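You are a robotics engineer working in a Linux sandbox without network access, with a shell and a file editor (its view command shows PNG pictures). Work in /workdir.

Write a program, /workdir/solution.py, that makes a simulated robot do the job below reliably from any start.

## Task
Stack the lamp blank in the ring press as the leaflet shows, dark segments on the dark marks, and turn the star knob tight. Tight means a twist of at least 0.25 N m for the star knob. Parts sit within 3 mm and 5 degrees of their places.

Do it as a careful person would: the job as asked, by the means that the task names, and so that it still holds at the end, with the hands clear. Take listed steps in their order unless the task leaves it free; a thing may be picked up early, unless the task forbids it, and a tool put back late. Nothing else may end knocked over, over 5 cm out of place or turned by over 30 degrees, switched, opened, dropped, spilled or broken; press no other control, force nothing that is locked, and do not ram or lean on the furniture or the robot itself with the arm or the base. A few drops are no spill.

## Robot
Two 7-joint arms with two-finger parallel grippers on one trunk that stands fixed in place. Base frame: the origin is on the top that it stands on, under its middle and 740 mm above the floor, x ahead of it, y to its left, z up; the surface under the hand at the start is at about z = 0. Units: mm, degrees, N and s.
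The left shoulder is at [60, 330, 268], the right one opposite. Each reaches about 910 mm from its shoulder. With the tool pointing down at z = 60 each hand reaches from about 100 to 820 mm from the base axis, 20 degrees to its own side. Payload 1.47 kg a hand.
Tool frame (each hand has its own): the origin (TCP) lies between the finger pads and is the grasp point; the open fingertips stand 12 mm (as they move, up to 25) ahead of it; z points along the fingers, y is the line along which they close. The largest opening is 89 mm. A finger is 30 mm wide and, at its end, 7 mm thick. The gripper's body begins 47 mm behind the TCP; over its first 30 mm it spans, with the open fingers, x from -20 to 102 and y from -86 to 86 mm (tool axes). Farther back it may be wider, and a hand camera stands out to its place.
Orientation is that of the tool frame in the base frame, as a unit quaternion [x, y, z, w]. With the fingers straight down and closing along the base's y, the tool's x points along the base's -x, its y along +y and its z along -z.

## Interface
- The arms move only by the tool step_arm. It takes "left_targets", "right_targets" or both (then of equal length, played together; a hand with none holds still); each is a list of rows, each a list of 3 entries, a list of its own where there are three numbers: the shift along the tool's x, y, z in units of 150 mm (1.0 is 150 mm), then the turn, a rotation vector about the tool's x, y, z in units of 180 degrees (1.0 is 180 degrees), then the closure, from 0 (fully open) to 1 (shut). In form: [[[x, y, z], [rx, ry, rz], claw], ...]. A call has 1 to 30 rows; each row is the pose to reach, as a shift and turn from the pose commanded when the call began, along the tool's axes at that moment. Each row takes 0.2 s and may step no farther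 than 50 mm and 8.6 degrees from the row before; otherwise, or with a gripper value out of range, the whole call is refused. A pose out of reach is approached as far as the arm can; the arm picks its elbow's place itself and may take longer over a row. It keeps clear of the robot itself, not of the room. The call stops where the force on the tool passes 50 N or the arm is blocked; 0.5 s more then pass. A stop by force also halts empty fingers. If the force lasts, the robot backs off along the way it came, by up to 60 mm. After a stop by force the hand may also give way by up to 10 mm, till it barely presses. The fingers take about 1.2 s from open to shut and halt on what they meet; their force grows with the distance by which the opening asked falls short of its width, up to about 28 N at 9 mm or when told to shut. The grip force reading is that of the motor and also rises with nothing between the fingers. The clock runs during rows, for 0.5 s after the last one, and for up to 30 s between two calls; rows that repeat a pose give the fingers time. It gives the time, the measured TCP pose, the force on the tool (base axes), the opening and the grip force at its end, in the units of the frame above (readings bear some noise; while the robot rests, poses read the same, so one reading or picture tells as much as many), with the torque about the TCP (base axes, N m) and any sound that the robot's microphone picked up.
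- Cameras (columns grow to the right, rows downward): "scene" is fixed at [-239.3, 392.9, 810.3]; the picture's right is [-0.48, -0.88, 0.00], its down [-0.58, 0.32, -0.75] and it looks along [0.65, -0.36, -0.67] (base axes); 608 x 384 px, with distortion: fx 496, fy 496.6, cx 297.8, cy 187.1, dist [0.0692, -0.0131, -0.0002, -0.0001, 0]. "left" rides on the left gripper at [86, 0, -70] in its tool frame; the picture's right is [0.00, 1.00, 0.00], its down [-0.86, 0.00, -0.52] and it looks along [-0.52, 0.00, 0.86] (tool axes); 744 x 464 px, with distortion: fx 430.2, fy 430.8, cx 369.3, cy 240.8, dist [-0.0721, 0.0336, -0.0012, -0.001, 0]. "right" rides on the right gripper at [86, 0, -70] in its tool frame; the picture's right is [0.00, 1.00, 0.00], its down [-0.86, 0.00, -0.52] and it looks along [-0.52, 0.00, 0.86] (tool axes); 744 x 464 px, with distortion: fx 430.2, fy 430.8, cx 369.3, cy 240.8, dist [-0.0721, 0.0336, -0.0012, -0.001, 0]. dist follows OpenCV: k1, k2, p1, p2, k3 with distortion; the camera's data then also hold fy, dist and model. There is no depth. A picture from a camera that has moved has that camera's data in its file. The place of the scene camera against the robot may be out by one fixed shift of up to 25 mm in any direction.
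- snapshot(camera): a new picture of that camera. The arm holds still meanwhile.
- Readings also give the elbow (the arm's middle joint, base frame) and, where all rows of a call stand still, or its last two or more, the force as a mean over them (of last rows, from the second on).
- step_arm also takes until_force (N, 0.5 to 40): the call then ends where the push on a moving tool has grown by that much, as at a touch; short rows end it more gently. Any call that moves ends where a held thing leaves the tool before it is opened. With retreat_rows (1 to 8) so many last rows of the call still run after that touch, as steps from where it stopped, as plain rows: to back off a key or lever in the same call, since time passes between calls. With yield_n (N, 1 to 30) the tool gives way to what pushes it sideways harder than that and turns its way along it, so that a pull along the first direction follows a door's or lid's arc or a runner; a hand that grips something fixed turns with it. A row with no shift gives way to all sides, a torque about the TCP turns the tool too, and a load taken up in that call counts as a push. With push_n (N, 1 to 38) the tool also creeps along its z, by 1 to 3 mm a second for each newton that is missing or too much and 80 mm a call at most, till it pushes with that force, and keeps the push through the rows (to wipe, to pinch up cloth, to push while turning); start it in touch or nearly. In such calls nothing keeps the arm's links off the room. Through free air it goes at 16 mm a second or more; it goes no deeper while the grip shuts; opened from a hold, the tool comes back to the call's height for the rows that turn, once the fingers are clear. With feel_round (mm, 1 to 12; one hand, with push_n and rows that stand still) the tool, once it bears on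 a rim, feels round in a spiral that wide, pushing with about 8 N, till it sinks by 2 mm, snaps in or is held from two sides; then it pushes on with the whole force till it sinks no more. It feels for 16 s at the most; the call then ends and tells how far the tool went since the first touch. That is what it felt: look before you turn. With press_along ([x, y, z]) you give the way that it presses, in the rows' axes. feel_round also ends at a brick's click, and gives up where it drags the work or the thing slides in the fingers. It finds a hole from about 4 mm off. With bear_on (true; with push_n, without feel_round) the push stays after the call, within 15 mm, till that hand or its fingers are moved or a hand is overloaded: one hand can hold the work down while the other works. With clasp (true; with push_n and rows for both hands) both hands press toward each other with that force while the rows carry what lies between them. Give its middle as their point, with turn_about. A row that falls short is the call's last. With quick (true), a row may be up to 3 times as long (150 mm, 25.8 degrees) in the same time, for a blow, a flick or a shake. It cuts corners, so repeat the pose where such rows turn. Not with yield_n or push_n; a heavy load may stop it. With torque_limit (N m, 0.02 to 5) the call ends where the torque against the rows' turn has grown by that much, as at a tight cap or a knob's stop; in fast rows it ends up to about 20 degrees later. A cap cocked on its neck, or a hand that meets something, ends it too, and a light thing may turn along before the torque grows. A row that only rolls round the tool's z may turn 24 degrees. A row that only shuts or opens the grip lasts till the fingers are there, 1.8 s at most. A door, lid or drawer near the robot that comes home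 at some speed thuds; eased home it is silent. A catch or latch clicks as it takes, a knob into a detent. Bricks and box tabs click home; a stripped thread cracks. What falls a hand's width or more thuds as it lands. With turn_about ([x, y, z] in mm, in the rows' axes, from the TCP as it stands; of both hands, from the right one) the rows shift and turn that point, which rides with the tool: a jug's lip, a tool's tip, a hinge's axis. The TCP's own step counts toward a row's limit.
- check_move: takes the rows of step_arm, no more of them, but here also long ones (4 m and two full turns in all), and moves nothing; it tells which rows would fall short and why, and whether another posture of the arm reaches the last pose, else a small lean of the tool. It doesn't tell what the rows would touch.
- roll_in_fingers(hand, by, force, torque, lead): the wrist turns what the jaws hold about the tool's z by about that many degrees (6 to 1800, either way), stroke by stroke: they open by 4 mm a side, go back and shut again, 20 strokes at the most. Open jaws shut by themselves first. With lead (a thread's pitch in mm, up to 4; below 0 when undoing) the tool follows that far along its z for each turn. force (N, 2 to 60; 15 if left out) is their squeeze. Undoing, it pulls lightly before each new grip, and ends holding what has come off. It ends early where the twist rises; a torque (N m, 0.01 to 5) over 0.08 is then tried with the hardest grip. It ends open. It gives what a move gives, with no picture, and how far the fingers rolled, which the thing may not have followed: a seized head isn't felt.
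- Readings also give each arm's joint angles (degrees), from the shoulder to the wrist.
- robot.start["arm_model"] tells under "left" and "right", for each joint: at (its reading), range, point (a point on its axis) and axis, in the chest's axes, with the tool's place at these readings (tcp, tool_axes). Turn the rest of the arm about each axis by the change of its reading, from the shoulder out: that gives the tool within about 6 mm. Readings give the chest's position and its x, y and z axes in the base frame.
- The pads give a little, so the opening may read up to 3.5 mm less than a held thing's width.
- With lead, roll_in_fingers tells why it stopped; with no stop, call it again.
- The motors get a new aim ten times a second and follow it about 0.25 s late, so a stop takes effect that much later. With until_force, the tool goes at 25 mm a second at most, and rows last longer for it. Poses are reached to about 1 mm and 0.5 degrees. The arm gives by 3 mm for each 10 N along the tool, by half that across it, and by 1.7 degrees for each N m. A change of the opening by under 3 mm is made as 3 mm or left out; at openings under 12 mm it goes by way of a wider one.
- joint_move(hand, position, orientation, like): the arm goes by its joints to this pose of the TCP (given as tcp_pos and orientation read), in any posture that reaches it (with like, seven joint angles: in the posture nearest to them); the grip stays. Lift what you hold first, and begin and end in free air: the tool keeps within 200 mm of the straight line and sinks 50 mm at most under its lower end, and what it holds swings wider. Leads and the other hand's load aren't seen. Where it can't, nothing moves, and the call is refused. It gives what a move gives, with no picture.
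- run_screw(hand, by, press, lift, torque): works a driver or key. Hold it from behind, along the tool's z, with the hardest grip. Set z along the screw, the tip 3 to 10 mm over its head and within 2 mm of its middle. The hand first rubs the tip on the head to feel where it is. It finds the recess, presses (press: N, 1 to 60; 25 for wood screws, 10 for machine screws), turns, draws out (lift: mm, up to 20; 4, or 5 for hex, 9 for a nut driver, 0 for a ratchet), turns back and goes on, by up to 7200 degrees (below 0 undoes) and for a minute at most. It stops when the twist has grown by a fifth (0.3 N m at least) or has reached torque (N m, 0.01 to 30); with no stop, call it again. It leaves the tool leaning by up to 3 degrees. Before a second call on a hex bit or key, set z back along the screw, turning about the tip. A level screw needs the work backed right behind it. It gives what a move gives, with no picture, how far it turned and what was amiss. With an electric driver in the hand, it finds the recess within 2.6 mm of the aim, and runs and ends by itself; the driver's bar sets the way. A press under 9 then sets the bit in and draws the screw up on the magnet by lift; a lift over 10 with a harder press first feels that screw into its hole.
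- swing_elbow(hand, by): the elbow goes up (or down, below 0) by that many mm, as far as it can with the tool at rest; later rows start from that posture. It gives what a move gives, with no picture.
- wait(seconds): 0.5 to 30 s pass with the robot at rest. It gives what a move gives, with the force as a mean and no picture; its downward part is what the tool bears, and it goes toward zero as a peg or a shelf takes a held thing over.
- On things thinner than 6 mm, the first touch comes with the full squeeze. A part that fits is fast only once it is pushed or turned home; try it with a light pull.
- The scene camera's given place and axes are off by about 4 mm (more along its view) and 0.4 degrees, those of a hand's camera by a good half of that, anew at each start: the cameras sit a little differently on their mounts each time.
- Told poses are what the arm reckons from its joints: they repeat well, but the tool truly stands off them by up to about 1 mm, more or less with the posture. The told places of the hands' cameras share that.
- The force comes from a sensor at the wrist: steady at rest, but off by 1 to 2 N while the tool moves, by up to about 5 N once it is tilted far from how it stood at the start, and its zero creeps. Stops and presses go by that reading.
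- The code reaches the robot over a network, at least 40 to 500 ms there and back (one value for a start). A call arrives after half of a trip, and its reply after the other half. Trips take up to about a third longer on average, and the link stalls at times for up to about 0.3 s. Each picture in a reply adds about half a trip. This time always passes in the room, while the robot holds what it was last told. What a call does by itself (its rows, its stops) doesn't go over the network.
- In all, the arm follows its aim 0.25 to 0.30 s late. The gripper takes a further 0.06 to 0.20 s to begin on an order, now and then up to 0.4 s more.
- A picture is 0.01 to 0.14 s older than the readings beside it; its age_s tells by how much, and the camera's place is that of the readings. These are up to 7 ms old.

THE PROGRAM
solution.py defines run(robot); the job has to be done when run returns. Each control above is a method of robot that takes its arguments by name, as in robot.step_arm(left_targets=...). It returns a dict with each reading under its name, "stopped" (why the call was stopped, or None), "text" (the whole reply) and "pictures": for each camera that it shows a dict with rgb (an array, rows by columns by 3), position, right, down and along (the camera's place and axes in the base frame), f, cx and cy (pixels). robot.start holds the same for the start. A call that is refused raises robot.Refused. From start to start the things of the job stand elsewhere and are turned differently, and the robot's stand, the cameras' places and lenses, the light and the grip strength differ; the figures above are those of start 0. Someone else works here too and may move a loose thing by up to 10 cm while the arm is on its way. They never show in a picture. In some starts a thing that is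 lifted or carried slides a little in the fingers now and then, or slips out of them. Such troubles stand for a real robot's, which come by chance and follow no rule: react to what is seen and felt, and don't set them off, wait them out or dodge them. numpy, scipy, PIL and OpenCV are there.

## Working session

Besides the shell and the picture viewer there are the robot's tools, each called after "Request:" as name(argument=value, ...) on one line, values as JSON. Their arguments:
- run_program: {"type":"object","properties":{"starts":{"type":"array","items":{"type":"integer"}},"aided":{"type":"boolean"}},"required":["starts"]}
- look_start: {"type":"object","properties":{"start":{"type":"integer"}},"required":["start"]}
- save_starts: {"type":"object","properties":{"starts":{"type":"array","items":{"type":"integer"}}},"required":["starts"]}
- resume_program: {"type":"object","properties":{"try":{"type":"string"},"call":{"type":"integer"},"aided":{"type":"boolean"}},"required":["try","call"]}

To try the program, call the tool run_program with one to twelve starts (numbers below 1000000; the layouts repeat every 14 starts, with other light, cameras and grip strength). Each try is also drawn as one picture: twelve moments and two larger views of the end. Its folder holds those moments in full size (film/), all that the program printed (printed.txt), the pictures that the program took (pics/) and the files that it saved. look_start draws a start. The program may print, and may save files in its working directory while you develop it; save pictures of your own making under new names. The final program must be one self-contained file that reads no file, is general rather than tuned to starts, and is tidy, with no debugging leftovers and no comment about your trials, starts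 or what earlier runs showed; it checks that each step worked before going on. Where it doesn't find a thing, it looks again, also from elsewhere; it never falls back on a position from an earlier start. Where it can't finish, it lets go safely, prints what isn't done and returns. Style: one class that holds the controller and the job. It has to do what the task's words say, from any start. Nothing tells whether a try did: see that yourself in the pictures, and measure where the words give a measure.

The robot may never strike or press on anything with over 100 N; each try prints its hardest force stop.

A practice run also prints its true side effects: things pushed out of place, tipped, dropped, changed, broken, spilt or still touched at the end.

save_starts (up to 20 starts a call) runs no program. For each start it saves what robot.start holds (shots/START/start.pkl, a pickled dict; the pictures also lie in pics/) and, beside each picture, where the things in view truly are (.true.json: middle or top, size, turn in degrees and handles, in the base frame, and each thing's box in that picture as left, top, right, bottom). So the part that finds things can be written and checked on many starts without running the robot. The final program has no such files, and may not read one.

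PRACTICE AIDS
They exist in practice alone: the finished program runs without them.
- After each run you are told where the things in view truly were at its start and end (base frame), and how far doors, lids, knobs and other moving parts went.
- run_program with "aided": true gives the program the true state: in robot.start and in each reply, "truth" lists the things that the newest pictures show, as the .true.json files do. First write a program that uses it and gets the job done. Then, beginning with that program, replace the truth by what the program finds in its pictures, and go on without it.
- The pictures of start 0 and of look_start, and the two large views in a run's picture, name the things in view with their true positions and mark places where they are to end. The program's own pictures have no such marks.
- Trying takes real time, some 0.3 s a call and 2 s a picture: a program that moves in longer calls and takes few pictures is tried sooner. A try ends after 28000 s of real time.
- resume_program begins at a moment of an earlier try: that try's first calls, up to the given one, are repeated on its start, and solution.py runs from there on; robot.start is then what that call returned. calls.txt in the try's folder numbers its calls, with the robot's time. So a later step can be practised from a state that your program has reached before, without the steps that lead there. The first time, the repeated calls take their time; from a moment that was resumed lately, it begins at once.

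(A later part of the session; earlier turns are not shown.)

Request:
run_program(starts=[157,171,185,162,176,190,155,169,149,150,156,160], aided=true)

```text
start 157: the program ran to its end; ended at 1137 s after 602 calls; force stops 0; side effects: none; picture: runs/049_start157/film.png
truly, at the start (base frame, mm): dark segment middle [589.0, 152.0, 13.0], turned -39.0 degrees; pale segment middle [223.0, 1.0, 13.0], turned -7.0 degrees; dark segment middle [840.0, 77.0, 13.0], turned 23.0 degrees; pale segment middle [33.0, 121.0, 13.0], turned 54.0 degrees; dark segment middle [683.0, 337.0, 13.0], turned 138.0 degrees; pale segment middle [-105.0, 172.0, 13.0], turned -3.0 degrees; dark segment middle [807.0, 263.0, 13.0], turned -7.0 degrees; pale segment middle [257.0, 199.0, 13.0], turned -61.0 degrees; large neck ring middle [120.0, 61.0, 10.0], turned 68.0 degrees; middle neck ring middle [307.0, -123.0, 10.0], turned 53.0 degrees; small neck ring middle [213.0, 119.0, 10.0], turned 39.0 degrees; thick washer middle [205.0, -67.0, 5.0], turned 41.0 degrees; leaflet middle [633.0, -52.0, 87.0], turned -95.0 degrees
truly, at the end (base frame, mm): pale segment middle [452.0, 97.0, 31.0], turned 135.0 degrees; dark segment middle [409.0, 115.0, 31.0], turned 180.0 degrees; shoulder disc middle [409.0, 55.0, 62.0], turned 76.0 degrees; large neck ring middle [411.0, 55.0, 90.0], turned 6.0 degrees; middle neck ring middle [410.0, 55.0, 110.0], turned -7.0 degrees; small neck ring middle [410.0, 56.0, 130.0], turned 26.0 degrees; thick washer middle [409.0, 55.0, 144.0], turned -18.0 degrees; star knob middle [410.0, 55.0, 164.0], turned 5.0 degrees; leaflet middle [672.0, -46.0, 84.0], turned -88.0 degrees
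Done.
stack 14 real 1374

start 171: the program ran to its end; ended at 1021 s after 524 calls; force stops 0; side effects: none; picture: runs/049_start171/film.png
truly, at the start (base frame, mm): dark segment middle [589.0, 153.0, 13.0], turned -39.0 degrees; pale segment middle [223.0, 1.0, 13.0], turned -7.0 degrees; dark segment middle [840.0, 78.0, 13.0], turned 23.0 degrees; pale segment middle [33.0, 121.0, 13.0], turned 54.0 degrees; dark segment middle [683.0, 337.0, 13.0], turned 138.0 degrees; dark segment middle [807.0, 263.0, 13.0], turned -7.0 degrees; pale segment middle [257.0, 199.0, 13.0], turned -61.0 degrees; large neck ring middle [120.0, 61.0, 10.0], turned 68.0 degrees; middle neck ring middle [307.0, -122.0, 10.0], turned 53.0 degrees; small neck ring middle [213.0, 119.0, 10.0], turned 39.0 degrees; thick washer middle [205.0, -67.0, 5.0], turned 41.0 degrees; star knob middle [683.0, 103.0, 15.0], turned 158.0 degrees; leaflet middle [633.0, -52.0, 87.0], turned -95.0 degrees
truly, at the end (base frame, mm): pale segment middle [453.0, 13.0, 31.0], turned 45.0 degrees; dark segment middle [410.0, 115.0, 31.0], turned 180.0 degrees; pale segment middle [452.0, 97.0, 31.0], turned 135.0 degrees; dark segment middle [471.0, 55.0, 31.0], turned 90.0 degrees; pale segment middle [368.0, 12.0, 31.0], turned -45.0 degrees; dark segment middle [410.0, -5.0, 31.0], turned 0.0 degrees; shoulder disc middle [410.0, 55.0, 62.0], turned -137.0 degrees; large neck ring middle [411.0, 55.0, 90.0], turned 129.0 degrees; middle neck ring middle [410.0, 55.0, 110.0], turned 73.0 degrees; small neck ring middle [411.0, 55.0, 130.0], turned -2.0 degrees; thick washer middle [411.0, 55.0, 144.0], turned -18.0 degrees; star knob middle [410.0, 55.0, 164.0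], turned -178.0 degrees; leaflet middle [654.0, -52.0, 84.0], turned -96.0 degrees
Done.
stack 14 real 1151

start 185: the program ran to its end; ended at 1099 s after 501 calls; force stops 0; side effects: none; picture: runs/049_start185/film.png
truly, at the start (base frame, mm): dark segment middle [589.0, 152.0, 13.0], turned -39.0 degrees; pale segment middle [223.0, 1.0, 13.0], turned -7.0 degrees; dark segment middle [840.0, 77.0, 13.0], turned 23.0 degrees; pale segment middle [33.0, 121.0, 13.0], turned 54.0 degrees; dark segment middle [683.0, 337.0, 13.0], turned 138.0 degrees; pale segment middle [-105.0, 172.0, 13.0], turned -3.0 degrees; dark segment middle [807.0, 263.0, 13.0], turned -7.0 degrees; pale segment middle [257.0, 199.0, 13.0], turned -61.0 degrees; large neck ring middle [120.0, 61.0, 10.0], turned 68.0 degrees; middle neck ring middle [307.0, -123.0, 10.0], turned 53.0 degrees; small neck ring middle [213.0, 119.0, 10.0], turned 39.0 degrees; thick washer middle [205.0, -67.0, 5.0], turned 41.0 degrees; star knob middle [683.0, 103.0, 15.0], turned 158.0 degrees; leaflet middle [633.0, -52.0, 87.0], turned -95.0 degrees
truly, at the end (base frame, mm): dark segment middle [410.0, -5.0, 31.0], turned 0.0 degrees; pale segment middle [368.0, 12.0, 31.0], turned -45.0 degrees; pale segment middle [452.0, 13.0, 31.0], turned 45.0 degrees; dark segment middle [470.0, 54.0, 31.0], turned 90.0 degrees; pale segment middle [452.0, 97.0, 31.0], turned 135.0 degrees; dark segment middle [409.0, 115.0, 31.0], turned -179.0 degrees; shoulder disc middle [411.0, 55.0, 62.0], turned -115.0 degrees; large neck ring middle [410.0, 55.0, 90.0], turned -7.0 degrees; middle neck ring middle [410.0, 55.0, 110.0], turned 36.0 degrees; small neck ring middle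 [410.0, 55.0, 130.0], turned 5.0 degrees; thick washer middle [410.0, 55.0, 144.0], turned -16.0 degrees; star knob middle [410.0, 55.0, 164.0], turned -164.0 degrees; leaflet middle [667.0, -46.0, 84.0], turned -95.0 degrees
Done.
stack 14 real 1228

start 162: the program ran to its end; ended at 1127 s after 626 calls; force stops 0; side effects: none; picture: runs/049_start162/film.png
truly, at the start (base frame, mm): dark segment middle [124.0, 513.0, 13.0], turned 142.0 degrees; pale segment middle [17.0, 187.0, 13.0], turned -88.0 degrees; pale segment middle [187.0, -40.0, 13.0], turned -178.0 degrees; dark segment middle [-72.0, 485.0, 13.0], turned 123.0 degrees; pale segment middle [112.0, -46.0, 13.0], turned 61.0 degrees; dark segment middle [374.0, 268.0, 13.0], turned -137.0 degrees; pale segment middle [223.0, -117.0, 13.0], turned -84.0 degrees; shoulder disc middle [281.0, 460.0, 18.0], turned -1.0 degrees; large neck ring middle [75.0, -159.0, 10.0], turned 163.0 degrees; middle neck ring middle [438.0, -9.0, 10.0], turned 56.0 degrees; thick washer middle [356.0, 100.0, 5.0], turned -46.0 degrees; star knob middle [421.0, 545.0, 15.0], turned 142.0 degrees; leaflet middle [606.0, 152.0, 133.0], turned -94.0 degrees
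truly, at the end (base frame, mm): dark segment middle [195.0, 150.0, 31.0], turned 0.0 degrees; pale segment middle [153.0, 167.0, 31.0], turned -45.0 degrees; dark segment middle [255.0, 210.0, 31.0], turned 90.0 degrees; pale segment middle [238.0, 168.0, 31.0], turned 45.0 degrees; shoulder disc middle [194.0, 210.0, 62.0], turned 26.0 degrees; large neck ring middle [195.0, 211.0, 90.0], turned 105.0 degrees; middle neck ring middle [195.0, 210.0, 110.0], turned 106.0 degrees; small neck ring middle [195.0, 210.0, 130.0], turned -137.0 degrees; thick washer middle [196.0, 210.0, 144.0], turned -36.0 degrees; star knob middle [195.0, 210.0, 164.0], turned -82.0 degrees; leaflet middle [606.0, 152.0, 133.0], turned -94.0 degrees
Done.
stack 14 real 1334

start 176: the program ran to its end; ended at 1150 s after 594 calls; force stops 0; side effects: none; picture: runs/049_start176/film.png
truly, at the start (base frame, mm): pale segment middle [17.0, 187.0, 13.0], turned -88.0 degrees; dark segment middle [244.0, 604.0, 13.0], turned 92.0 degrees; pale segment middle [187.0, -40.0, 13.0], turned -178.0 degrees; dark segment middle [-72.0, 485.0, 13.0], turned 123.0 degrees; pale segment middle [112.0, -46.0, 13.0], turned 61.0 degrees; dark segment middle [374.0, 268.0, 13.0], turned -137.0 degrees; pale segment middle [223.0, -117.0, 13.0], turned -84.0 degrees; shoulder disc middle [281.0, 460.0, 18.0], turned -1.0 degrees; large neck ring middle [75.0, -159.0, 10.0], turned 163.0 degrees; middle neck ring middle [439.0, -9.0, 10.0], turned 56.0 degrees; small neck ring middle [189.0, -278.0, 10.0], turned -109.0 degrees; thick washer middle [356.0, 100.0, 5.0], turned -46.0 degrees; star knob middle [421.0, 545.0, 15.0], turned 142.0 degrees; leaflet middle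 [606.0, 152.0, 133.0], turned -94.0 degrees
truly, at the end (base frame, mm): dark segment middle [255.0, 210.0, 31.0], turned 90.0 degrees; dark segment middle [135.0, 209.0, 31.0], turned -90.0 degrees; pale segment middle [152.0, 167.0, 31.0], turned -45.0 degrees; dark segment middle [195.0, 150.0, 31.0], turned 0.0 degrees; pale segment middle [237.0, 168.0, 31.0], turned 45.0 degrees; shoulder disc middle [195.0, 211.0, 62.0], turned 87.0 degrees; large neck ring middle [195.0, 211.0, 90.0], turned 75.0 degrees; middle neck ring middle [196.0, 210.0, 110.0], turned 106.0 degrees; small neck ring middle [195.0, 210.0, 130.0], turned -138.0 degrees; thick washer middle [195.0, 211.0, 144.0], turned -39.0 degrees; star knob middle [195.0, 210.0, 164.0], turned 161.0 degrees; leaflet middle [606.0, 152.0, 133.0], turned -94.0 degrees
Done.
stack 14 real 1305

start 190: the program ran to its end; ended at 995 s after 538 calls; force stops 0; side effects: none; picture: runs/049_start190/film.png
truly, at the start (base frame, mm): dark segment middle [124.0, 513.0, 13.0], turned 142.0 degrees; pale segment middle [17.0, 187.0, 13.0], turned -88.0 degrees; dark segment middle [244.0, 604.0, 13.0], turned 92.0 degrees; pale segment middle [187.0, -40.0, 13.0], turned -178.0 degrees; dark segment middle [-72.0, 485.0, 13.0], turned 123.0 degrees; pale segment middle [112.0, -46.0, 13.0], turned 61.0 degrees; dark segment middle [374.0, 268.0, 13.0], turned -137.0 degrees; pale segment middle [223.0, -117.0, 13.0], turned -84.0 degrees; shoulder disc middle [281.0, 460.0, 18.0], turned -1.0 degrees; large neck ring middle [75.0, -159.0, 10.0], turned 163.0 degrees; middle neck ring middle [439.0, -9.0, 10.0], turned 56.0 degrees; small neck ring middle [188.0, -278.0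, 10.0], turned -109.0 degrees; thick washer middle [356.0, 100.0, 5.0], turned -46.0 degrees; star knob middle [421.0, 545.0, 15.0], turned 142.0 degrees; leaflet middle [606.0, 152.0, 133.0], turned -94.0 degrees
truly, at the end (base frame, mm): dark segment middle [255.0, 210.0, 31.0], turned 90.0 degrees; pale segment middle [153.0, 252.0, 31.0], turned -134.0 degrees; dark segment middle [135.0, 208.0, 31.0], turned -88.0 degrees; dark segment middle [196.0, 150.0, 31.0], turned 1.0 degrees; pale segment middle [237.0, 168.0, 31.0], turned 46.0 degrees; shoulder disc middle [194.0, 210.0, 62.0], turned 11.0 degrees; large neck ring middle [194.0, 210.0, 90.0], turned 94.0 degrees; middle neck ring middle [195.0, 209.0, 110.0], turned 126.0 degrees; small neck ring middle [195.0, 209.0, 130.0], turned -118.0 degrees; thick washer middle [195.0, 211.0, 144.0], turned -41.0 degrees; star knob middle [195.0, 210.0, 164.0], turned 144.0 degrees
Done.
stack 14 real 1127

start 155: the program ran to its end; ended at 581 s after 192 calls; force stops 0; side effects: none; picture: runs/049_start155/film.png
truly, at the start (base frame, mm): dark segment middle [213.0, -369.0, 13.0], turned -159.0 degrees; pale segment middle [40.0, -450.0, 13.0], turned -45.0 degrees; dark segment middle [200.0, 58.0, 13.0], turned -143.0 degrees; pale segment middle [332.0, -221.0, 13.0], turned 87.0 degrees; dark segment middle [31.0, 140.0, 13.0], turned 45.0 degrees; pale segment middle [254.0, -578.0, 13.0], turned -174.0 degrees; dark segment middle [75.0, 220.0, 13.0], turned -139.0 degrees; pale segment middle [16.0, -622.0, 13.0], turned -16.0 degrees; shoulder disc middle [399.0, 142.0, 18.0], turned 142.0 degrees; large neck ring middle [324.0, -332.0, 10.0], turned 177.0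 degrees; middle neck ring middle [142.0, -457.0, 10.0], turned 176.0 degrees; small neck ring middle [177.0, -542.0, 10.0], turned 127.0 degrees; thick washer middle [287.0, -453.0, 5.0], turned 175.0 degrees; star knob middle [217.0, 257.0, 15.0], turned 67.0 degrees; leaflet middle [543.0, -403.0, 133.0], turned -110.0 degrees
truly, at the end (base frame, mm): dark segment middle [195.0, -131.0, 31.0], turned -180.0 degrees; pale segment middle [40.0, -450.0, 13.0], turned -45.0 degrees; dark segment middle [136.0, -190.0, 31.0], turned -90.0 degrees; pale segment middle [332.0, -221.0, 13.0], turned 87.0 degrees; dark segment middle [210.0, 60.0, 13.0], turned -90.0 degrees; pale segment middle [254.0, -578.0, 13.0], turned -174.0 degrees; dark segment middle [255.0, -190.0, 31.0], turned 90.0 degrees; pale segment middle [16.0, -622.0, 13.0], turned -16.0 degrees; shoulder disc middle [399.0, 142.0, 18.0], turned 142.0 degrees; large neck ring middle [324.0, -332.0, 10.0], turned 177.0 degrees; middle neck ring middle [142.0, -457.0, 10.0], turned 176.0 degrees; small neck ring middle [177.0, -542.0, 10.0], turned 127.0 degrees; thick washer middle [287.0, -453.0, 5.0], turned 175.0 degrees; star knob middle [217.0, 257.0, 15.0], turned 67.0 degrees
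stack 3 real 1121

start 169: the program ran to its end; ended at 1092 s after 550 calls; force stops 0; side effects: none; picture: runs/049_start169/film.png
truly, at the start (base frame, mm): dark segment middle [213.0, -369.0, 13.0], turned -159.0 degrees; pale segment middle [40.0, -450.0, 13.0], turned -45.0 degrees; dark segment middle [200.0, 58.0, 13.0], turned -143.0 degrees; pale segment middle [332.0, -221.0, 13.0], turned 87.0 degrees; dark segment middle [31.0, 140.0, 13.0], turned 45.0 degrees; pale segment middle [254.0, -578.0, 13.0], turned -174.0 degrees; dark segment middle [75.0, 220.0, 13.0], turned -138.0 degrees; pale segment middle [16.0, -622.0, 13.0], turned -16.0 degrees; shoulder disc middle [399.0, 143.0, 18.0], turned 142.0 degrees; large neck ring middle [324.0, -332.0, 10.0], turned 177.0 degrees; middle neck ring middle [142.0, -457.0, 10.0], turned 176.0 degrees; small neck ring middle [177.0, -542.0, 10.0], turned 127.0 degrees; thick washer middle [287.0, -453.0, 5.0], turned 175.0 degrees; star knob middle [217.0, 257.0, 15.0], turned 67.0 degrees; leaflet middle [543.0, -403.0, 133.0], turned -110.0 degrees
truly, at the end (base frame, mm): pale segment middle [153.0, -231.0, 31.0], turned -45.0 degrees; dark segment middle [135.0, -189.0, 31.0], turned -90.0 degrees; pale segment middle [152.0, -148.0, 31.0], turned -135.0 degrees; shoulder disc middle [195.0, -189.0, 62.0], turned 134.0 degrees; large neck ring middle [195.0, -191.0, 90.0], turned 107.0 degrees; middle neck ring middle [194.0, -190.0, 110.0], turned -174.0 degrees; small neck ring middle [194.0, -190.0, 130.0], turned 153.0 degrees; thick washer middle [195.0, -190.0, 144.0], turned -135.0 degrees; star knob middle [195.0, -190.0, 164.0], turned -133.0 degrees
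Done.
stack 14 real 1296

start 149: the program ran to its end; ended at 829 s after 477 calls; force stops 0; side effects: none; picture: runs/049_start149/film.png
truly, at the start (base frame, mm): dark segment middle [852.0, 283.0, 13.0], turned -82.0 degrees; pale segment middle [278.0, -38.0, 13.0], turned -33.0 degrees; dark segment middle [536.0, -166.0, 13.0], turned 133.0 degrees; pale segment middle [439.0, -85.0, 13.0], turned 10.0 degrees; dark segment middle [491.0, 210.0, 13.0], turned -157.0 degrees; dark segment middle [727.0, 64.0, 13.0], turned 14.0 degrees; pale segment middle [86.0, 140.0, 13.0], turned -172.0 degrees; shoulder disc middle [705.0, -80.0, 18.0], turned -18.0 degrees; large neck ring middle [413.0, -166.0, 10.0], turned -50.0 degrees; middle neck ring middle [392.0, 192.0, 10.0], turned -47.0 degrees; small neck ring middle [348.0, 289.0, 10.0], turned -6.0 degrees; thick washer middle [177.0, 156.0, 5.0], turned -131.0 degrees; star knob middle [897.0, 87.0, 15.0], turned 79.0 degrees; leaflet middle [439.0, -338.0, 133.0], turned 175.0 degrees
truly, at the end (base frame, mm): pale segment middle [418.0, 98.0, 31.0], turned -135.0 degrees; dark segment middle [460.0, 115.0, 31.0], turned 180.0 degrees; dark segment middle [400.0, 55.0, 31.0], turned -90.0 degrees; shoulder disc middle [460.0, 56.0, 62.0], turned 64.0 degrees; large neck ring middle [459.0, 55.0, 90.0], turned 31.0 degrees; middle neck ring middle [459.0, 55.0, 110.0], turned -26.0 degrees; small neck ring middle [460.0, 55.0, 130.0], turned 16.0 degrees; thick washer middle [459.0, 55.0, 144.0], turned 174.0 degrees; star knob middle [460.0, 55.0, 164.0], turned 165.0 degrees; leaflet middle [439.0, -338.0, 133.0], turned 175.0 degrees
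Done.
stack 14 real 998

start 150: the program ran to its end; ended at 916 s after 460 calls; force stops 0; side effects: none; picture: runs/049_start150/film.png
truly, at the start (base frame, mm): dark segment middle [455.0, -147.0, 13.0], turned 38.0 degrees; pale segment middle [534.0, 195.0, 13.0], turned -22.0 degrees; dark segment middle [627.0, 199.0, 13.0], turned -109.0 degrees; pale segment middle [285.0, 130.0, 13.0], turned -56.0 degrees; dark segment middle [866.0, 66.0, 13.0], turned 1.0 degrees; pale segment middle [132.0, 197.0, 13.0], turned 33.0 degrees; dark segment middle [874.0, 164.0, 13.0], turned -111.0 degrees; pale segment middle [384.0, 235.0, 13.0], turned 116.0 degrees; shoulder disc middle [678.0, -73.0, 18.0], turned -50.0 degrees; large neck ring middle [293.0, -81.0, 10.0], turned 101.0 degrees; middle neck ring middle [260.0, 35.0, 10.0], turned 111.0 degrees; small neck ring middle [187.0, 39.0, 10.0], turned 167.0 degrees; thick washer middle [92.0, 66.0, 5.0], turned 22.0 degrees; star knob middle [653.0, 110.0, 15.0], turned -133.0 degrees; leaflet middle [450.0, -338.0, 133.0], turned -174.0 degrees
truly, at the end (base frame, mm): dark segment middle [400.0, 55.0, 31.0], turned -90.0 degrees; pale segment middle [418.0, 13.0, 31.0], turned -45.0 degrees; dark segment middle [460.0, -5.0, 31.0], turned 0.0 degrees; pale segment middle [418.0, 97.0, 31.0], turned -135.0 degrees; shoulder disc middle [460.0, 55.0, 62.0], turned 77.0 degrees; large neck ring middle [460.0, 55.0, 90.0], turned 42.0 degrees; middle neck ring middle [460.0, 56.0, 110.0], turned 91.0 degrees; small neck ring middle [460.0, 55.0, 130.0], turned 109.0 degrees; thick washer middle [460.0, 56.0, 144.0], turned -58.0 degrees; star knob middle [460.0,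 55.0, 164.0], turned 8.0 degrees; leaflet middle [450.0, -338.0, 133.0], turned -174.0 degrees
Done.
stack 14 real 1040

start 156: the program ran to its end; ended at 1490 s after 569 calls; force stops 0; side effects: none; picture: runs/049_start156/film.png
truly, at the start (base frame, mm): dark segment middle [200.0, 302.0, 13.0], turned 84.0 degrees; pale segment middle [92.0, -38.0, 13.0], turned -10.0 degrees; dark segment middle [417.0, 12.0, 13.0], turned 81.0 degrees; pale segment middle [254.0, -121.0, 13.0], turned 141.0 degrees; dark segment middle [479.0, 394.0, 13.0], turned 21.0 degrees; pale segment middle [-97.0, -255.0, 13.0], turned 63.0 degrees; dark segment middle [595.0, 315.0, 13.0], turned -101.0 degrees; pale segment middle [-187.0, -45.0, 13.0], turned -159.0 degrees; shoulder disc middle [482.0, 175.0, 18.0], turned -36.0 degrees; large neck ring middle [55.0, -137.0, 10.0], turned 123.0 degrees; middle neck ring middle [293.0, -36.0, 10.0], turned 37.0 degrees; small neck ring middle [83.0, 178.0, 10.0], turned 54.0 degrees; thick washer middle [324.0, -109.0, 5.0], turned 69.0 degrees; star knob middle [253.0, 498.0, 15.0], turned 143.0 degrees; leaflet middle [499.0, -210.0, 133.0], turned -141.0 degrees
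truly, at the end (base frame, mm): dark segment middle [174.0, 124.0, 31.0], turned -135.0 degrees; pale segment middle [156.0, 81.0, 31.0], turned -90.0 degrees; pale segment middle [216.0, 21.0, 31.0], turned 0.0 degrees; dark segment middle [173.0, 38.0, 31.0], turned -45.0 degrees; shoulder disc middle [216.0, 81.0, 62.0], turned -94.0 degrees; large neck ring middle [215.0, 82.0, 90.0], turned 72.0 degrees; middle neck ring middle [216.0, 82.0, 110.0], turned 7.0 degrees; small neck ring middle [216.0, 82.0, 130.0], turned 79.0 degrees; thick washer middle [216.0, 81.0, 144.0], turned 55.0 degrees; star knob middle [216.0, 81.0, 164.0], turned 87.0 degrees
Done.
stack 14 real 2411

start 160: the program ran to its end; ended at 870 s after 513 calls; force stops 0; side effects: none; picture: runs/049_start160/film.png
truly, at the start (base frame, mm): dark segment middle [277.0, 650.0, 13.0], turned 168.0 degrees; pale segment middle [479.0, -157.0, 13.0], turned 133.0 degrees; dark segment middle [509.0, 218.0, 13.0], turned -169.0 degrees; pale segment middle [220.0, 17.0, 13.0], turned 34.0 degrees; dark segment middle [224.0, 387.0, 13.0], turned 2.0 degrees; pale segment middle [169.0, -217.0, 13.0], turned 118.0 degrees; dark segment middle [108.0, 626.0, 13.0], turned -12.0 degrees; pale segment middle [462.0, 146.0, 13.0], turned -14.0 degrees; shoulder disc middle [435.0, 499.0, 18.0], turned 86.0 degrees; large neck ring middle [379.0, -37.0, 10.0], turned -97.0 degrees; middle neck ring middle [512.0, 61.0, 10.0], turned -42.0 degrees; small neck ring middle [217.0, -135.0, 10.0], turned 17.0 degrees; thick washer middle [307.0, -166.0, 5.0], turned 79.0 degrees; star knob middle [55.0, 510.0, 15.0], turned -169.0 degrees; leaflet middle [682.0, 167.0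, 133.0], turned -90.0 degrees
truly, at the end (base frame, mm): dark segment middle [354.0, 210.0, 31.0], turned 90.0 degrees; dark segment middle [235.0, 210.0, 31.0], turned -90.0 degrees; pale segment middle [337.0, 168.0, 31.0], turned 45.0 degrees; dark segment middle [295.0, 150.0, 31.0], turned 0.0 degrees; pale segment middle [253.0, 168.0, 31.0], turned -45.0 degrees; shoulder disc middle [296.0, 210.0, 62.0], turned 31.0 degrees; large neck ring middle [295.0, 210.0, 90.0], turned -105.0 degrees; middle neck ring middle [295.0, 211.0, 110.0], turned -12.0 degrees; small neck ring middle [294.0, 210.0, 130.0], turned -49.0 degrees; thick washer middle [295.0, 210.0, 144.0], turned -12.0 degrees; star knob middle [295.0, 210.0, 164.0], turned -158.0 degrees; leaflet middle [682.0, 167.0, 133.0], turned -90.0 degrees
Done.
stack 14 real 1034
```

```bash
cd /workdir; python3 ev.py 049 | sed 's/stopped ([a-z]* hand): the held thing left the tool//g; s/s[0-9]*#[0-9]* refused; //g' | cut -c1-800
```

```text
049_start149 s3#89 fetch; s10#316 feel[-0.9,1.1,-0.5]; s11#342 feel[-0.1,-0.4,-40.2]; s12#363 feel[-1.0,-1.3,-0.4]; s13#367 fetch; s13#380 slid(5,-3,0deg); s13#477 END stack 14 real 998s
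049_start150 s0#16 near-23idx182; s3#93 fetch; s3#127 slid(-3,3,-3deg); s4#165 slid(-3,1,-2deg); s5#188 pick-FAIL; s5#188 search; s5#191 ex:pale(416.4,320.8,0.6 y23.6 t1.2); s8#288 feel[-0.2,-1.4,-79.9]; s9#310 feel[-1.1,-0.9,-79.7]; s11#350 feel[0.2,-1.1,-40.5]; s13#460 END stack 14 real 1040s
049_start155 s2#69 fetch; s3#118 fetch; s3#151 travel-FAIL; s3#151 pick-FAIL; s3#152 travel-FAIL; s3#152 pick-FAIL; s3#152 fetch; s3#182 travel-FAIL; s3#182 pick-FAIL; s3#183 travel-FAIL; s3#183 pick-FAIL; s3#184 travel-FAIL; s3#184 pick-FAIL; s3#185 travel-FAIL; s3#185 pick-FAIL; s3#189 travel-FAIL; s3#189 pick-FAIL; s3#190 travel-FAIL; s3#190 pick-FAIL; s3#191 travel-FAIL; s3#191 pick-FAIL; s3#192 travel-FAIL; s3#192 pick-FAIL; s3#192 END stack 3 real 1121s
049_start156 s2#93 feel[1.1,0.9,-0.4]; s5#149 fetch; s6#204 fetch; s7#271 fetch; s7#272 travel-FAIL; s7#272 pick-FAIL; s7#273 travel-FAIL; s7#273 pick-FAIL; s7#273 fetch; s7#274 travel-FAIL; s7#274 pick-FAIL; s7#274 fetch; s7#275 travel-FAIL; s7#275 pick-FAIL; s7#275 fetch; s7#276 travel-FAIL; s7#276 pick-FAIL; s7#276 fetch; s7#277 travel-FAIL; s7#277 pick-FAIL; s7#277 fetch; s7#278 travel-FAIL; s7#278 pick-FAIL; s7#278 fetch; s10#405 feel[-0.4,2.6,-2.7]; s11#413 travel-FAIL; s11#413 pick-FAIL; s13#569 END stack 14 real 2411s
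049_start157 s7#252 fetch; s8#314 slid(1,3,10deg); s8#345 forget:shoulder disc; s8#345 pick-FAIL; s8#345 search; s8#357 slid(-2,3,-1deg); s10#410 feel[-0.3,-1.1,-60.4]; s11#429 feel[-0.4,-0.7,-40.5]; s12#452 feel[3.0,-3.0,-2.5]; s13#468 forget:star knob; s13#468 forget:star knob; s13#468 pick-FAIL; s13#602 END stack 14 real 1374s
049_start160 s3#106 fetch; s3#132 slid(-5,5,1deg); s9#330 feel[-0.4,-0.4,-79.2]; s11#366 SOUND:TOP  stopped (right hand): the held thing left the to; s11#366 travel-FAIL; s11#367 search; s11#370 ex:small(217.4,-96.9,0.3 y-175.8 t0.9) [3s]; s13#513 END stack 14 real 1034s
049_start162 s0#23 pick-FAIL; s0#23 search; s0#26 ex:dark(436.6,249.1,0.4 y131.3 t1.1); s0#38 SOUND:STOP  stopped (right hand): the held thing left the t; s0#38 travel-FAIL; s0#39 search; s0#52 ex:dark(317.5,164.2,10.3 y-99.3 t26.2) [24s]; s0#52 fetch; s0#95 slid(-3,1,-4deg); s1#126 slid(-4,4,-2deg); s6#250 fetch; s7#302 fetch; s9#394 SOUND:TOP stopped in row 6 (right hand): the held thing left the tool; s9#395 pick-FAIL; s9#395 search; s9#398 ex:large(74.2,-147.8,0.1 y-60.1 t0.3); s9#420 feel; s13#507 slid(6,-0,0deg); s13#534 slid(-3,4,0deg); s13#565 feel[0.0,0.1,-1.1]; s13#626 END stack 14 real 1334s
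049_start169 s2#72 fetch; s3#118 fetch; s3#125 travel-FAIL; s3#125 pick-FAIL; s3#125 fetch; s3#126 travel-FAIL; s3#126 pick-FAIL; s3#126 fetch; s6#255 fetch; s13#550 END stack 14 real 1296s
049_start171 s0#46 pick-FAIL; s0#46 search; s0#49 ex:dark(658.2,285.9,0.2 y49.3 t0.7); s7#248 fetch; s12#409 feel[-0.1,-1.0,-19.8]; s13#524 END stack 14 real 1151s
049_start176 s3#95 fetch; s3#150 feel[-0.5,2.0,-0.2]; s6#204 fetch; s6#241 SOUND:STOP  stopped (right hand): the held thing left the t; s6#241 travel-FAIL; s6#242 search; s6#246 ex:pale(186.8,66.3,0.2 y61.6 t0.7) [15s]; s6#246 fetch; s7#297 fetch; s7#361 feel[-1.2,-1.4,-1.3]; s7#361 seat_segment-FAIL; s7#370 feel[0.0,-1.2,-0.6]; s13#527 feel[0.0,0.1,-2.0]; s13#594 END stack 14 real 1305s
049_start185 s4#166 slid(-3,4,0deg); s7#237 fetch; s8#304 slid(-5,-2,-10deg); s9#331 feel[0.1,-1.9,-80.1]; s10#352 feel[-0.6,-0.6,-1.8]; s12#392 feel[-0.3,-0.3,-19.4]; s13#501 END stack 14 real 1228s
049_start190 s1#57 slid(-7,5,-6deg); s3#100 fetch; s3#124 slid(-2,4,0deg); s3#134 moved21.0:dark segment; s3#134 pick-FAIL; s3#137 forget:dark segment; s3#137 forget:dark segment; s3#137 pick-FAIL; s3#137 search; s6#214 fetch; s6#227 slid(1,3,2deg); s7#268 fetch; s7#328 feel[-2.2,0.5,-0.4]; s13#538 END stack 14 real 1127s
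```

```bash
cd /workdir; awk '/=== state .* stack 3/{f=1} f' runs/049_start155/log.txt | cut -c1-210 | head -150; ls runs/049_start155
```

```text
=== state 118 stack 3 loose 11 unseen 373
 plan_transfer[[dark segment(31.0,140.0,-0.0 y-44.6 t0.0)]] -> plan[right dark segment(31.0,140.0,-0.0 y-44.6 t0.0) lean0 w30 play18 c221 spot(210.0,60.0,0.0 y135.0 t0.0)] [6s]
pick(plan[right dark segment(31.0,140.0,-0.0 y-44.6 t0.0) lean0 w30 play18 c221 spot(210.0,60.0,0.0 y135.0 t0.0)]) real304
  #119 t222 step_ r 1  p[-243.2 -552.2  325.1] F[0.1 0.4 0.7] M[-7.  4.  0.] op48.0 g0.1  
  #120 t224 joint l  dq2 p[ 338.9 -172.9  180.6] F[0.  0.1 0.1] M[-2.  0. -1.] op42.0 g0.1  
  #121 t226 joint l  dq10 p[ 384.3 -138.6  304.4] F[0.3 0.3 0.2] M[-4.  6. -3.] op42.0 g0.0  
  #122 t227 joint l  dq0 p[421.7 -53.8 406.4] F[0.  0.1 0.2] M[-2.  0. -1.] op42.0 g0.1  
  #123 t235 joint r  dq3 p[-354.  -653.2  239.5] F[0.2 0.2 0.8] M[ 1.  4. -1.] op47.6 g0.1  
  #124 t237 joint r  dq0 p[-495.9 -603.3  186.4] F[ 0.2 -0.2  0.9] M[ 8. -3. -2.] op48.0 g0.0  
  #125 t238 joint r  dq4 p[-555.7 -431.3  255.7] F[0.  0.7 1.4] M[ -7. -16.   9.] op48.0 g0.0  
  #126 t240 joint r  dq3 p[-429.2 -304.2  180.9] F[-0.3  0.4  1.5] M[-12. -15.   2.] op48.0 g0.0  
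  #127 t241 joint r  dq5 p[-265.3 -192.1  188.8] F[0.  0.1 0.9] M[-11.  -4.   2.] op48.0 g0.0  
  #128 t242 joint r  dq6 p[-239.2 -179.9  185.9] F[-0.2 -0.1  1.1] M[-13.  -7.   0.] op48.0 g0.0  
  #129 t244 joint r  dq5 p[-126.3  -90.5  299.2] F[0.  0.4 0.9] M[-15.   2.   1.] op48.0 g0.1  
  #130 t245 joint r  dq5 p[ 27.2 -88.6 362.2] F[0.2 0.5 0.5] M[-6.  6. -1.] op48.0 g0.1  
  #131 t247 joint r  dq3 p[ 264.  -101.7  344.3] F[0.5 0.3 0.4] M[-2. 10. -2.] op48.0 g0.1  
  #132 t248 joint r  dq4 p[243.9  -7.6 287.9] F[0.3 0.1 0.3] M[-3.  7.  1.] op48.0 g0.0  
  #133 t250 joint r  dq1 p[209.5  66.1 205.7] F[0.2 0.2 0.6] M[-4.  8.  0.] op48.0 g0.0  
  #134 t251 joint r  dq2 p[164.5 115.4 116.2] F[0.2 0.  0.4] M[1. 6. 2.] op48.0 g0.1  
  #135 t252 joint r  dq1 p[ 31.  139.9  92.4] F[0.4 0.2 0.8] M[-2.  7.  2.] op48.0 g0.0  
  #136 look right by pick
  upd dark segment(31.3,139.5,-0.0 y-44.6 t0.0) by 0.6 true [31.0, 140.0, 13.0] yaw-45 tilt0
  #137 t254 step_ r 1  p[ 30.4 139.3  71.6] F[0.5 0.2 0.8] M[-1.  9.  1.] op48.0 g0.0  
  #138 t256 step_ r 11 {'until_force': 6} p[ 32.3 140.1  30.2] F[0.1 0.  0.7] M[0. 3. 1.] op48.0 g0.0  
  #139 t258 step_ r 1  p[ 32.3 140.   30. ] F[0.2 0.2 1.3] M[-3.  5.  0.] op30.0 g28.2  
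  #140 t260 step_ r 6  p[ 31.3 138.9  92.9] F[0.1 0.1 0.4] M[-1.  4.  1.] op30.0 g27.6  
  #141 look right by check_hold
 fit_hold change [ 0.   0.4  0.   0.  -0.   0. ] world (30.8,137.9,62.9 y-44.7 t0.1) true [30.0, 138.0, 76.0] yaw-45 tilt0
 pick -> True [37s]
  #142 t264 joint l  dq1 p[409.4  36.8 421.1] F[ 0.1  0.  -0.2] M[-1.  1.  0.] op42.0 g0.0  
  #143 t265 joint l  dq2 p[366.  126.1 457.6] F[0.2 0.3 0.3] M[-6.  0.  2.] op42.0 g0.1  
  #144 t267 joint r  dq2 p[122.6 106.6  89.7] F[0.2 0.  0.7] M[0. 4. 1.] op30.0 g27.9  
  #145 t269 joint r  dq1 p[209.4  58.9  92.5] F[0.  0.3 0.4] M[-1.  0.  1.] op30.0 g27.7  
 carry_to[(210.0,60.0,0.0 y135.0 t0.0)] -> [(210.0,60.0,62.0 y135.0 t0.0) (210.0,60.0,0.0 y135.0 t0.0)] [10s]
  #146 look right by check_hold
 fit_hold change [ 0.2 -0.3  0.2 -0.   0.   0. ] world (210.0,59.4,62.2 y135.0 t0.2) true [210.0, 59.0, 75.0] yaw135 tilt0
  #147 t274 step_ r 13 {'until_force': 8.0} p[209.6  59.1  40.3] F[0.2 0.  0.6] M[1. 3. 3.] op30.0 g27.9  
  #148 t277 step_ r 22 {'until_force': 4.0} p[209.4  59.4  30.5] F[ 0.3 -0.2  1.3] M[1. 4. 0.] op30.0 g28.0 STOP stopped in row 12 (right hand): the force on the tool changed by as much as was asked 
 touch_down[right (209.4,58.9,30.4 y-135.0 t179.8)] -> 0.14 [6s]
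  #149 t278 step_ r 1  p[209.3  59.5  30.4] F[0.3 0.1 0.8] M[0. 7. 1.] op42.0 g0.1  
  #150 t280 step_ r 6  p[209.3  58.6  92.6] F[ 0.4 -0.1  0.7] M[0. 8. 1.] op42.0 g0.0  
=== state 150 stack 3 loose 11 unseen 363
 plan_transfer[[dark segment(210.0,59.9,0.0 y135.1 t0.0)]] -> plan[left dark segment(210.0,59.9,0.0 y135.1 t0.0) lean36 w30.0 play18 c131 spotNone]
pick(plan[left dark segment(210.0,59.9,0.0 y135.1 t0.0) lean36 w30.0 play18 c131 spotNone]) real362
  #151 t281 step_ l 1  p[366.1 126.  457.3] F[0.4 0.2 0.1] M[-4.  4.  2.] op48.0 g0.0  
 TRAVEL FAILED left
 pick -> False [82s]
=== state 151 stack 3 loose 11 unseen 363
 plan_transfer[[dark segment(210.0,59.9,0.0 y135.1 t0.0)]] -> plan[left dark segment(210.0,59.9,0.0 y135.1 t0.0) lean36 w30.0 play18 c165 spotNone]
pick(plan[left dark segment(210.0,59.9,0.0 y135.1 t0.0) lean36 w30.0 play18 c165 spotNone]) real446
  #152 t312 step_ l 1  p[366.1 125.9 457.3] F[0.4 0.3 0.2] M[-5.  3.  2.] op48.0 g0.0  
 TRAVEL FAILED left
 pick -> False [89s]
=== state 152 stack 3 loose 11 unseen 363
 plan_transfer[[dark segment(210.0,59.9,0.0 y135.1 t0.0)]] -> plan[right dark segment(210.0,59.9,0.0 y135.1 t0.0) lean48 w30 play18 c156 spot(210.0,60.0,0.0 y180.0 t0.0)] [8s]
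pick(plan[right dark segment(210.0,59.9,0.0 y135.1 t0.0) lean48 w30 play18 c156 spot(210.0,60.0,0.0 y180.0 t0.0)]) real543
  #153 t343 step_ r 1  p[209.3  58.4  92.3] F[0.3 0.2 0.4] M[-3.  6.  1.] op48.0 g0.1  
  #154 t346 joint l  dq2 p[419.4 167.6 419.7] F[0.  0.1 0.2] M[-2. -1.  1.] op48.0 g0.1  
  #155 t347 joint l  dq22 p[462.7 222.6 380.5] F[0.2 0.2 0.1] M[-5.  2.  1.] op48.0 g0.1  
  #156 t349 joint l  dq8 p[491.5 286.3 340.2] F[0.1 0.1 0.1] M[-2.  0.  1.] op48.0 g0.0  
  #157 t350 joint l  dq1 p[422.1 352.2 457.7] F[ 0.3  0.5 -0.1] M[-8.  6.  0.] op48.0 g0.1  
  #158 t352 joint l  dq2 p[325.2 372.8 535. ] F[ 0.3  0.2 -0.1] M[-3.  5.  1.] op48.0 g0.1  
  #159 t354 joint r  dq5 p[327.8 253.6 110.9] F[0.6 0.  0.4] M[-5.  7.  5.] op48.0 g0.0  
  #160 t356 joint r  dq2 p[271.4 344.1 164. ] F[-0.2  0.4  0.8] M[-11.  -3.   2.] op48.0 g0.0  
  #161 t358 joint r  dq2 p[185.3 235.2 116.7] F[0.1 0.6 1.1] M[ -8. -11.   7.] op48.0 g0.2  
  #162 t359 joint r  dq3 p[184.3 189.3 101.4] F[0.  0.3 1. ] M[ -3. -10.   4.] op48.0 g0.1  
  #163 t360 joint r  dq2 p[214.2  64.   95.4] F[0.2 0.4 0.6] M[ 3. -2.  3.] op48.0 g0.1  
  #164 look right by pick
  upd dark segment(210.1,59.6,-0.0 y135.1 t0.0) by 0.3 true [210.0, 60.0, 13.0] yaw135 tilt0
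  #165 t362 step_ r 1  p[214.4  64.7  74. ] F[0.3 0.5 0.9] M[ 4. -4.  2.] op48.0 g0.1  
  #166 t364 step_ r 11 {'until_force': 6} p[215.   63.8  33.8] F[0.2 0.4 0.8] M[ 2. -3.  1.] op48.0 g0.1  
  #167 t366 step_ r 1  p[215.  64.  34.] F[0.4 0.6 1. ] M[ 5. -1.  0.] op30.0 g28.0  
  #168 t368 step_ r 6  p[214.7  63.9  95.8] F[0.3 0.4 0.3] M[0. 0. 1.] op30.0 g27.6  
  #169 look right by check_hold
 fit_hold change [-0.3 -0.4 -0.3 -0.   0.  -0. ] world (210.5,59.1,61.8 y135.1 t0.2) true [210.0, 59.0, 75.0] yaw135 tilt0
 pick -> True [35s]
  #170 t371 joint l  dq0 p[390.3 227.7 532. ] F[ 0.   0.3 -0.1] M[-6.  1. -2.] op48.0 g0.0  
  #171 t373 joint l  dq0 p[371.7  44.8 515. ] F[0.2 0.2 0.2] M[-4.  6. -1.] op48.0 g0.0  
  #172 t375 joint l  dq1 p[231.8 -29.6 535.7] F[-0.1  0.3  0.1] M[-4.  0.  0.] op48.0 g0.0  
  #173 t376 joint l  dq3 p[ 84.2 -43.  552.2] F[0.1 0.3 0.1] M[-3.  2. -1.] op48.0 g0.1  
  #174 t377 joint l  dq3 p[ 18.1 -53.3 544. ] F[0.2 0.3 0.1] M[-4.  2.  0.] op48.0 g0.0  
  #175 t379 joint r  dq0 p[177.8  47.6  87.6] F[0.4 0.2 0.3] M[ 5.  3. -4.] op30.0 g27.4  
  #176 t380 joint r  dq1 p[209.6  66.7  96. ] F[0.5 0.3 0.2] M[ 3.  5. -4.] op30.0 g28.3  
 carry_to[(210.0,60.0,0.0 y180.0 t0.0)] -> [(210.0,60.0,62.0 y180.0 t0.0) (210.0,60.0,0.0 y180.0 t0.0)] [12s]
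  #177 look right by check_hold
 fit_hold change [ 0.1  0.   0.1 -0.   0.   0. ] world (210.0,60.4,62.0 y-179.9 t0.2) true [209.0, 60.0, 75.0] yaw-180 tilt0
  #178 t384 step_ r 13 {'until_force': 8.0} p[209.6  66.2  44.9] F[0.4 0.4 0.2] M[ 2.  5. -3.] op30.0 g28.0  
  #179 t387 step_ r 23 {'until_force': 4.0} p[209.7  66.8  33.9] F[0.5 0.6 0.9] M[ 1.  9. -7.] op30.0 g27.9 STOP stopped in row 12 (right hand): the force on the tool changed by as much as was asked 
 touch_down[right (209.6,66.7,34.1 y-90.0 t132.1)] -> -0.19 [6s]
  #180 t389 step_ r 1  p[209.7  66.8  33.8] F[0.5 0.3 0.3] M[ 1.  6. -6.] op42.0 g0.1  
  #181 t391 step_ r 6  p[209.6  66.1  96.2] F[0.6 0.4 0.2] M[-2.  7. -6.] op42.0 g0.1  
=== state 181 stack 3 loose 11 unseen 361
 plan_transfer[[dark segment(210.1,60.4,0.0 y-179.9 t0.0)]] -> plan[left dark segment(210.1,60.4,0.0 y-179.9 t0.0) lean36 w30.0 play18 c93 spotNone]
pick(plan[left dark segment(210.1,60.4,0.0 y-179.9 t0.0) lean36 w30.0 play18 c93 spotNone]) real603
  #182 t392 step_ l 1  p[ 18.6 -53.1 544. ] F[0.3 0.4 0. ] M[-5.  3.  0.] op48.0 g0.1  
 TRAVEL FAILED left
 pick -> False [99s]
=== state 182 stack 3 loose 11 unseen 361
 plan_transfer[[dark segment(210.1,60.4,0.0 y-179.9 t0.0)]] -> plan[left dark segment(210.1,60.4,0.0 y-179.9 t0.0) lean36 w30.0 play18 c126 spotNone] [3s]
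pick(plan[left dark segment(210.1,60.4,0.0 y-179.9 t0.0) lean36 w30.0 play18 c126 spotNone]) real705
  #183 t423 step_ l 1  p[ 18.6 -53.1 544. ] F[0.4 0.6 0.1] M[-8.  5. -1.] op48.0 g0.0  
 TRAVEL FAILED left
 pick -> False [116s]
=== state 183 stack 3 loose 11 unseen 361
 plan_transfer[[dark segment(210.1,60.4,0.0 y-179.9 t0.0)]] -> plan[left dark segment(210.1,60.4,0.0 y-179.9 t0.0) lean45 w30.0 play18 c127 spotNone]
pick(plan[left dark segment(210.1,60.4,0.0 y-179.9 t0.0) lean45 w30.0 play18 c127 spotNone]) real821
  #184 t454 step_ l 1  p[ 18.6 -53.1 544. ] F[0.4 0.5 0.1] M[-7.  5.  0.] op48.0 g0.0  
 TRAVEL FAILED left
 pick -> False [87s]
=== state 184 stack 3 loose 11 unseen 361
 plan_transfer[[dark segment(210.1,60.4,0.0 y-179.9 t0.0)]] -> plan[right dark segment(210.1,60.4,0.0 y-179.9 t0.0) lean36 w30.0 play18 c161 spotNone]
pick(plan[right dark segment(210.1,60.4,0.0 y-179.9 t0.0) lean36 w30.0 play18 c161 spotNone]) real910
  #185 t485 step_ r 1  p[209.7  66.   96.1] F[ 0.5 -0.1  0.2] M[ 4.  5. -5.] op48.0 g0.1  
 TRAVEL FAILED right
 pick -> False [48s]
=== state 185 stack 3 loose 11 unseen 361
 plan_transfer[[dark segment(210.1,60.4,0.0 y-179.9 t0.0)]] -> plan[right dark segment(210.1,60.4,0.0 y-179.9 t0.0) lean36 w30.0 play18 c174 spotNone]
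pick(plan[right dark segment(210.1,60.4,0.0 y-179.9 t0.0) lean36 w30.0 play18 c174 spotNone]) real959
  #186 t507 step_ r 1  p[209.7  66.   96.1] F[ 0.6 -0.2  0.4] M[ 7.  6. -6.] op48.0 g0.1  
  #187 t510 joint l  dq3 p[236.1 -82.5 494.7] F[0.  0.4 0.1] M[-5.  0.  1.] op48.0 g0.0  
  #188 t511 joint l  dq5 p[452.6  16.9 438.6] F[-0.1  0.4 -0.1] M[-4. -3.  1.] op48.0 g0.0  
  #189 t513 joint l  dq2 p[596.6 227.2 380.3] F[-0.1  0.   0.3] M[ 0. -1.  1.] op48.0 g0.1  
 TRAVEL FAILED right
 pick -> False [42s]
=== state 189 stack 3 loose 11 unseen 361
 plan_transfer[[dark segment(210.1,60.4,0.0 y-179.9 t0.0)]] -> plan[right dark segment(210.1,60.4,0.0 y-179.9 t0.0) lean36 w30.0 play18 c186 spotNone]
pick(plan[right dark segment(210.1,60.4,0.0 y-179.9 t0.0) lean36 w30.0 play18 c186 spotNone]) real1002
  #190 t533 step_ r 1  p[209.7  66.   96.1] F[ 0.3 -0.4  0.3] M[ 8.  2. -3.] op48.0 g0.1  
 TRAVEL FAILED right
 pick -> False [39s]
=== state 190 stack 3 loose 11 unseen 361
 plan_transfer[[dark segment(210.1,60.4,0.0 y-179.9 t0.0)]] -> plan[right dark segment(210.1,60.4,0.0 y-179.9 t0.0) lean36 w30.0 play18 c189 spotNone]
pick(plan[right dark segment(210.1,60.4,0.0 y-179.9 t0.0) lean36 w30.0 play18 c189 spotNone]) real1042
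  #191 t557 step_ r 1  p[209.7  66.   96.1] F[ 0.3 -0.5  0.2] M[ 9.  3. -3.] op48.0 g0.0  
 TRAVEL FAILED right
 pick -> False [38s]
=== state 191 stack 3 loose 11 unseen 361
 plan_transfer[[dark segment(210.1,60.4,0.0 y-179.9 t0.0)]] -> plan[right dark segment(210.1,60.4,0.0 y-179.9 t0.0) lean36 w30.0 play18 c191 spotNone] [3s]
pick(plan[right dark segment(210.1,60.4,0.0 y-179.9 t0.0) lean36 w30.0 play18 c191 spotNone]) real1084
  #192 t581 step_ r 1  p[209.7  66.   96.1] F[ 0.4 -0.2  0.3] M[ 7.  4. -5.] op48.0 g0.0  
 TRAVEL FAILED right
 pick -> False [38s]
=== state 192 stack 3 loose 11 unseen 361
ABORT dev stuck
END stack 3 real 1121s
calls.txt
film
film.png
log.txt
looks
moves.txt
pics
printed.txt
solution.py
states
travel151.pkl
travel152.pkl
travel182.pkl
travel183.pkl
travel184.pkl
travel185.pkl
travel189.pkl
travel190.pkl
travel191.pkl
travel192.pkl
```

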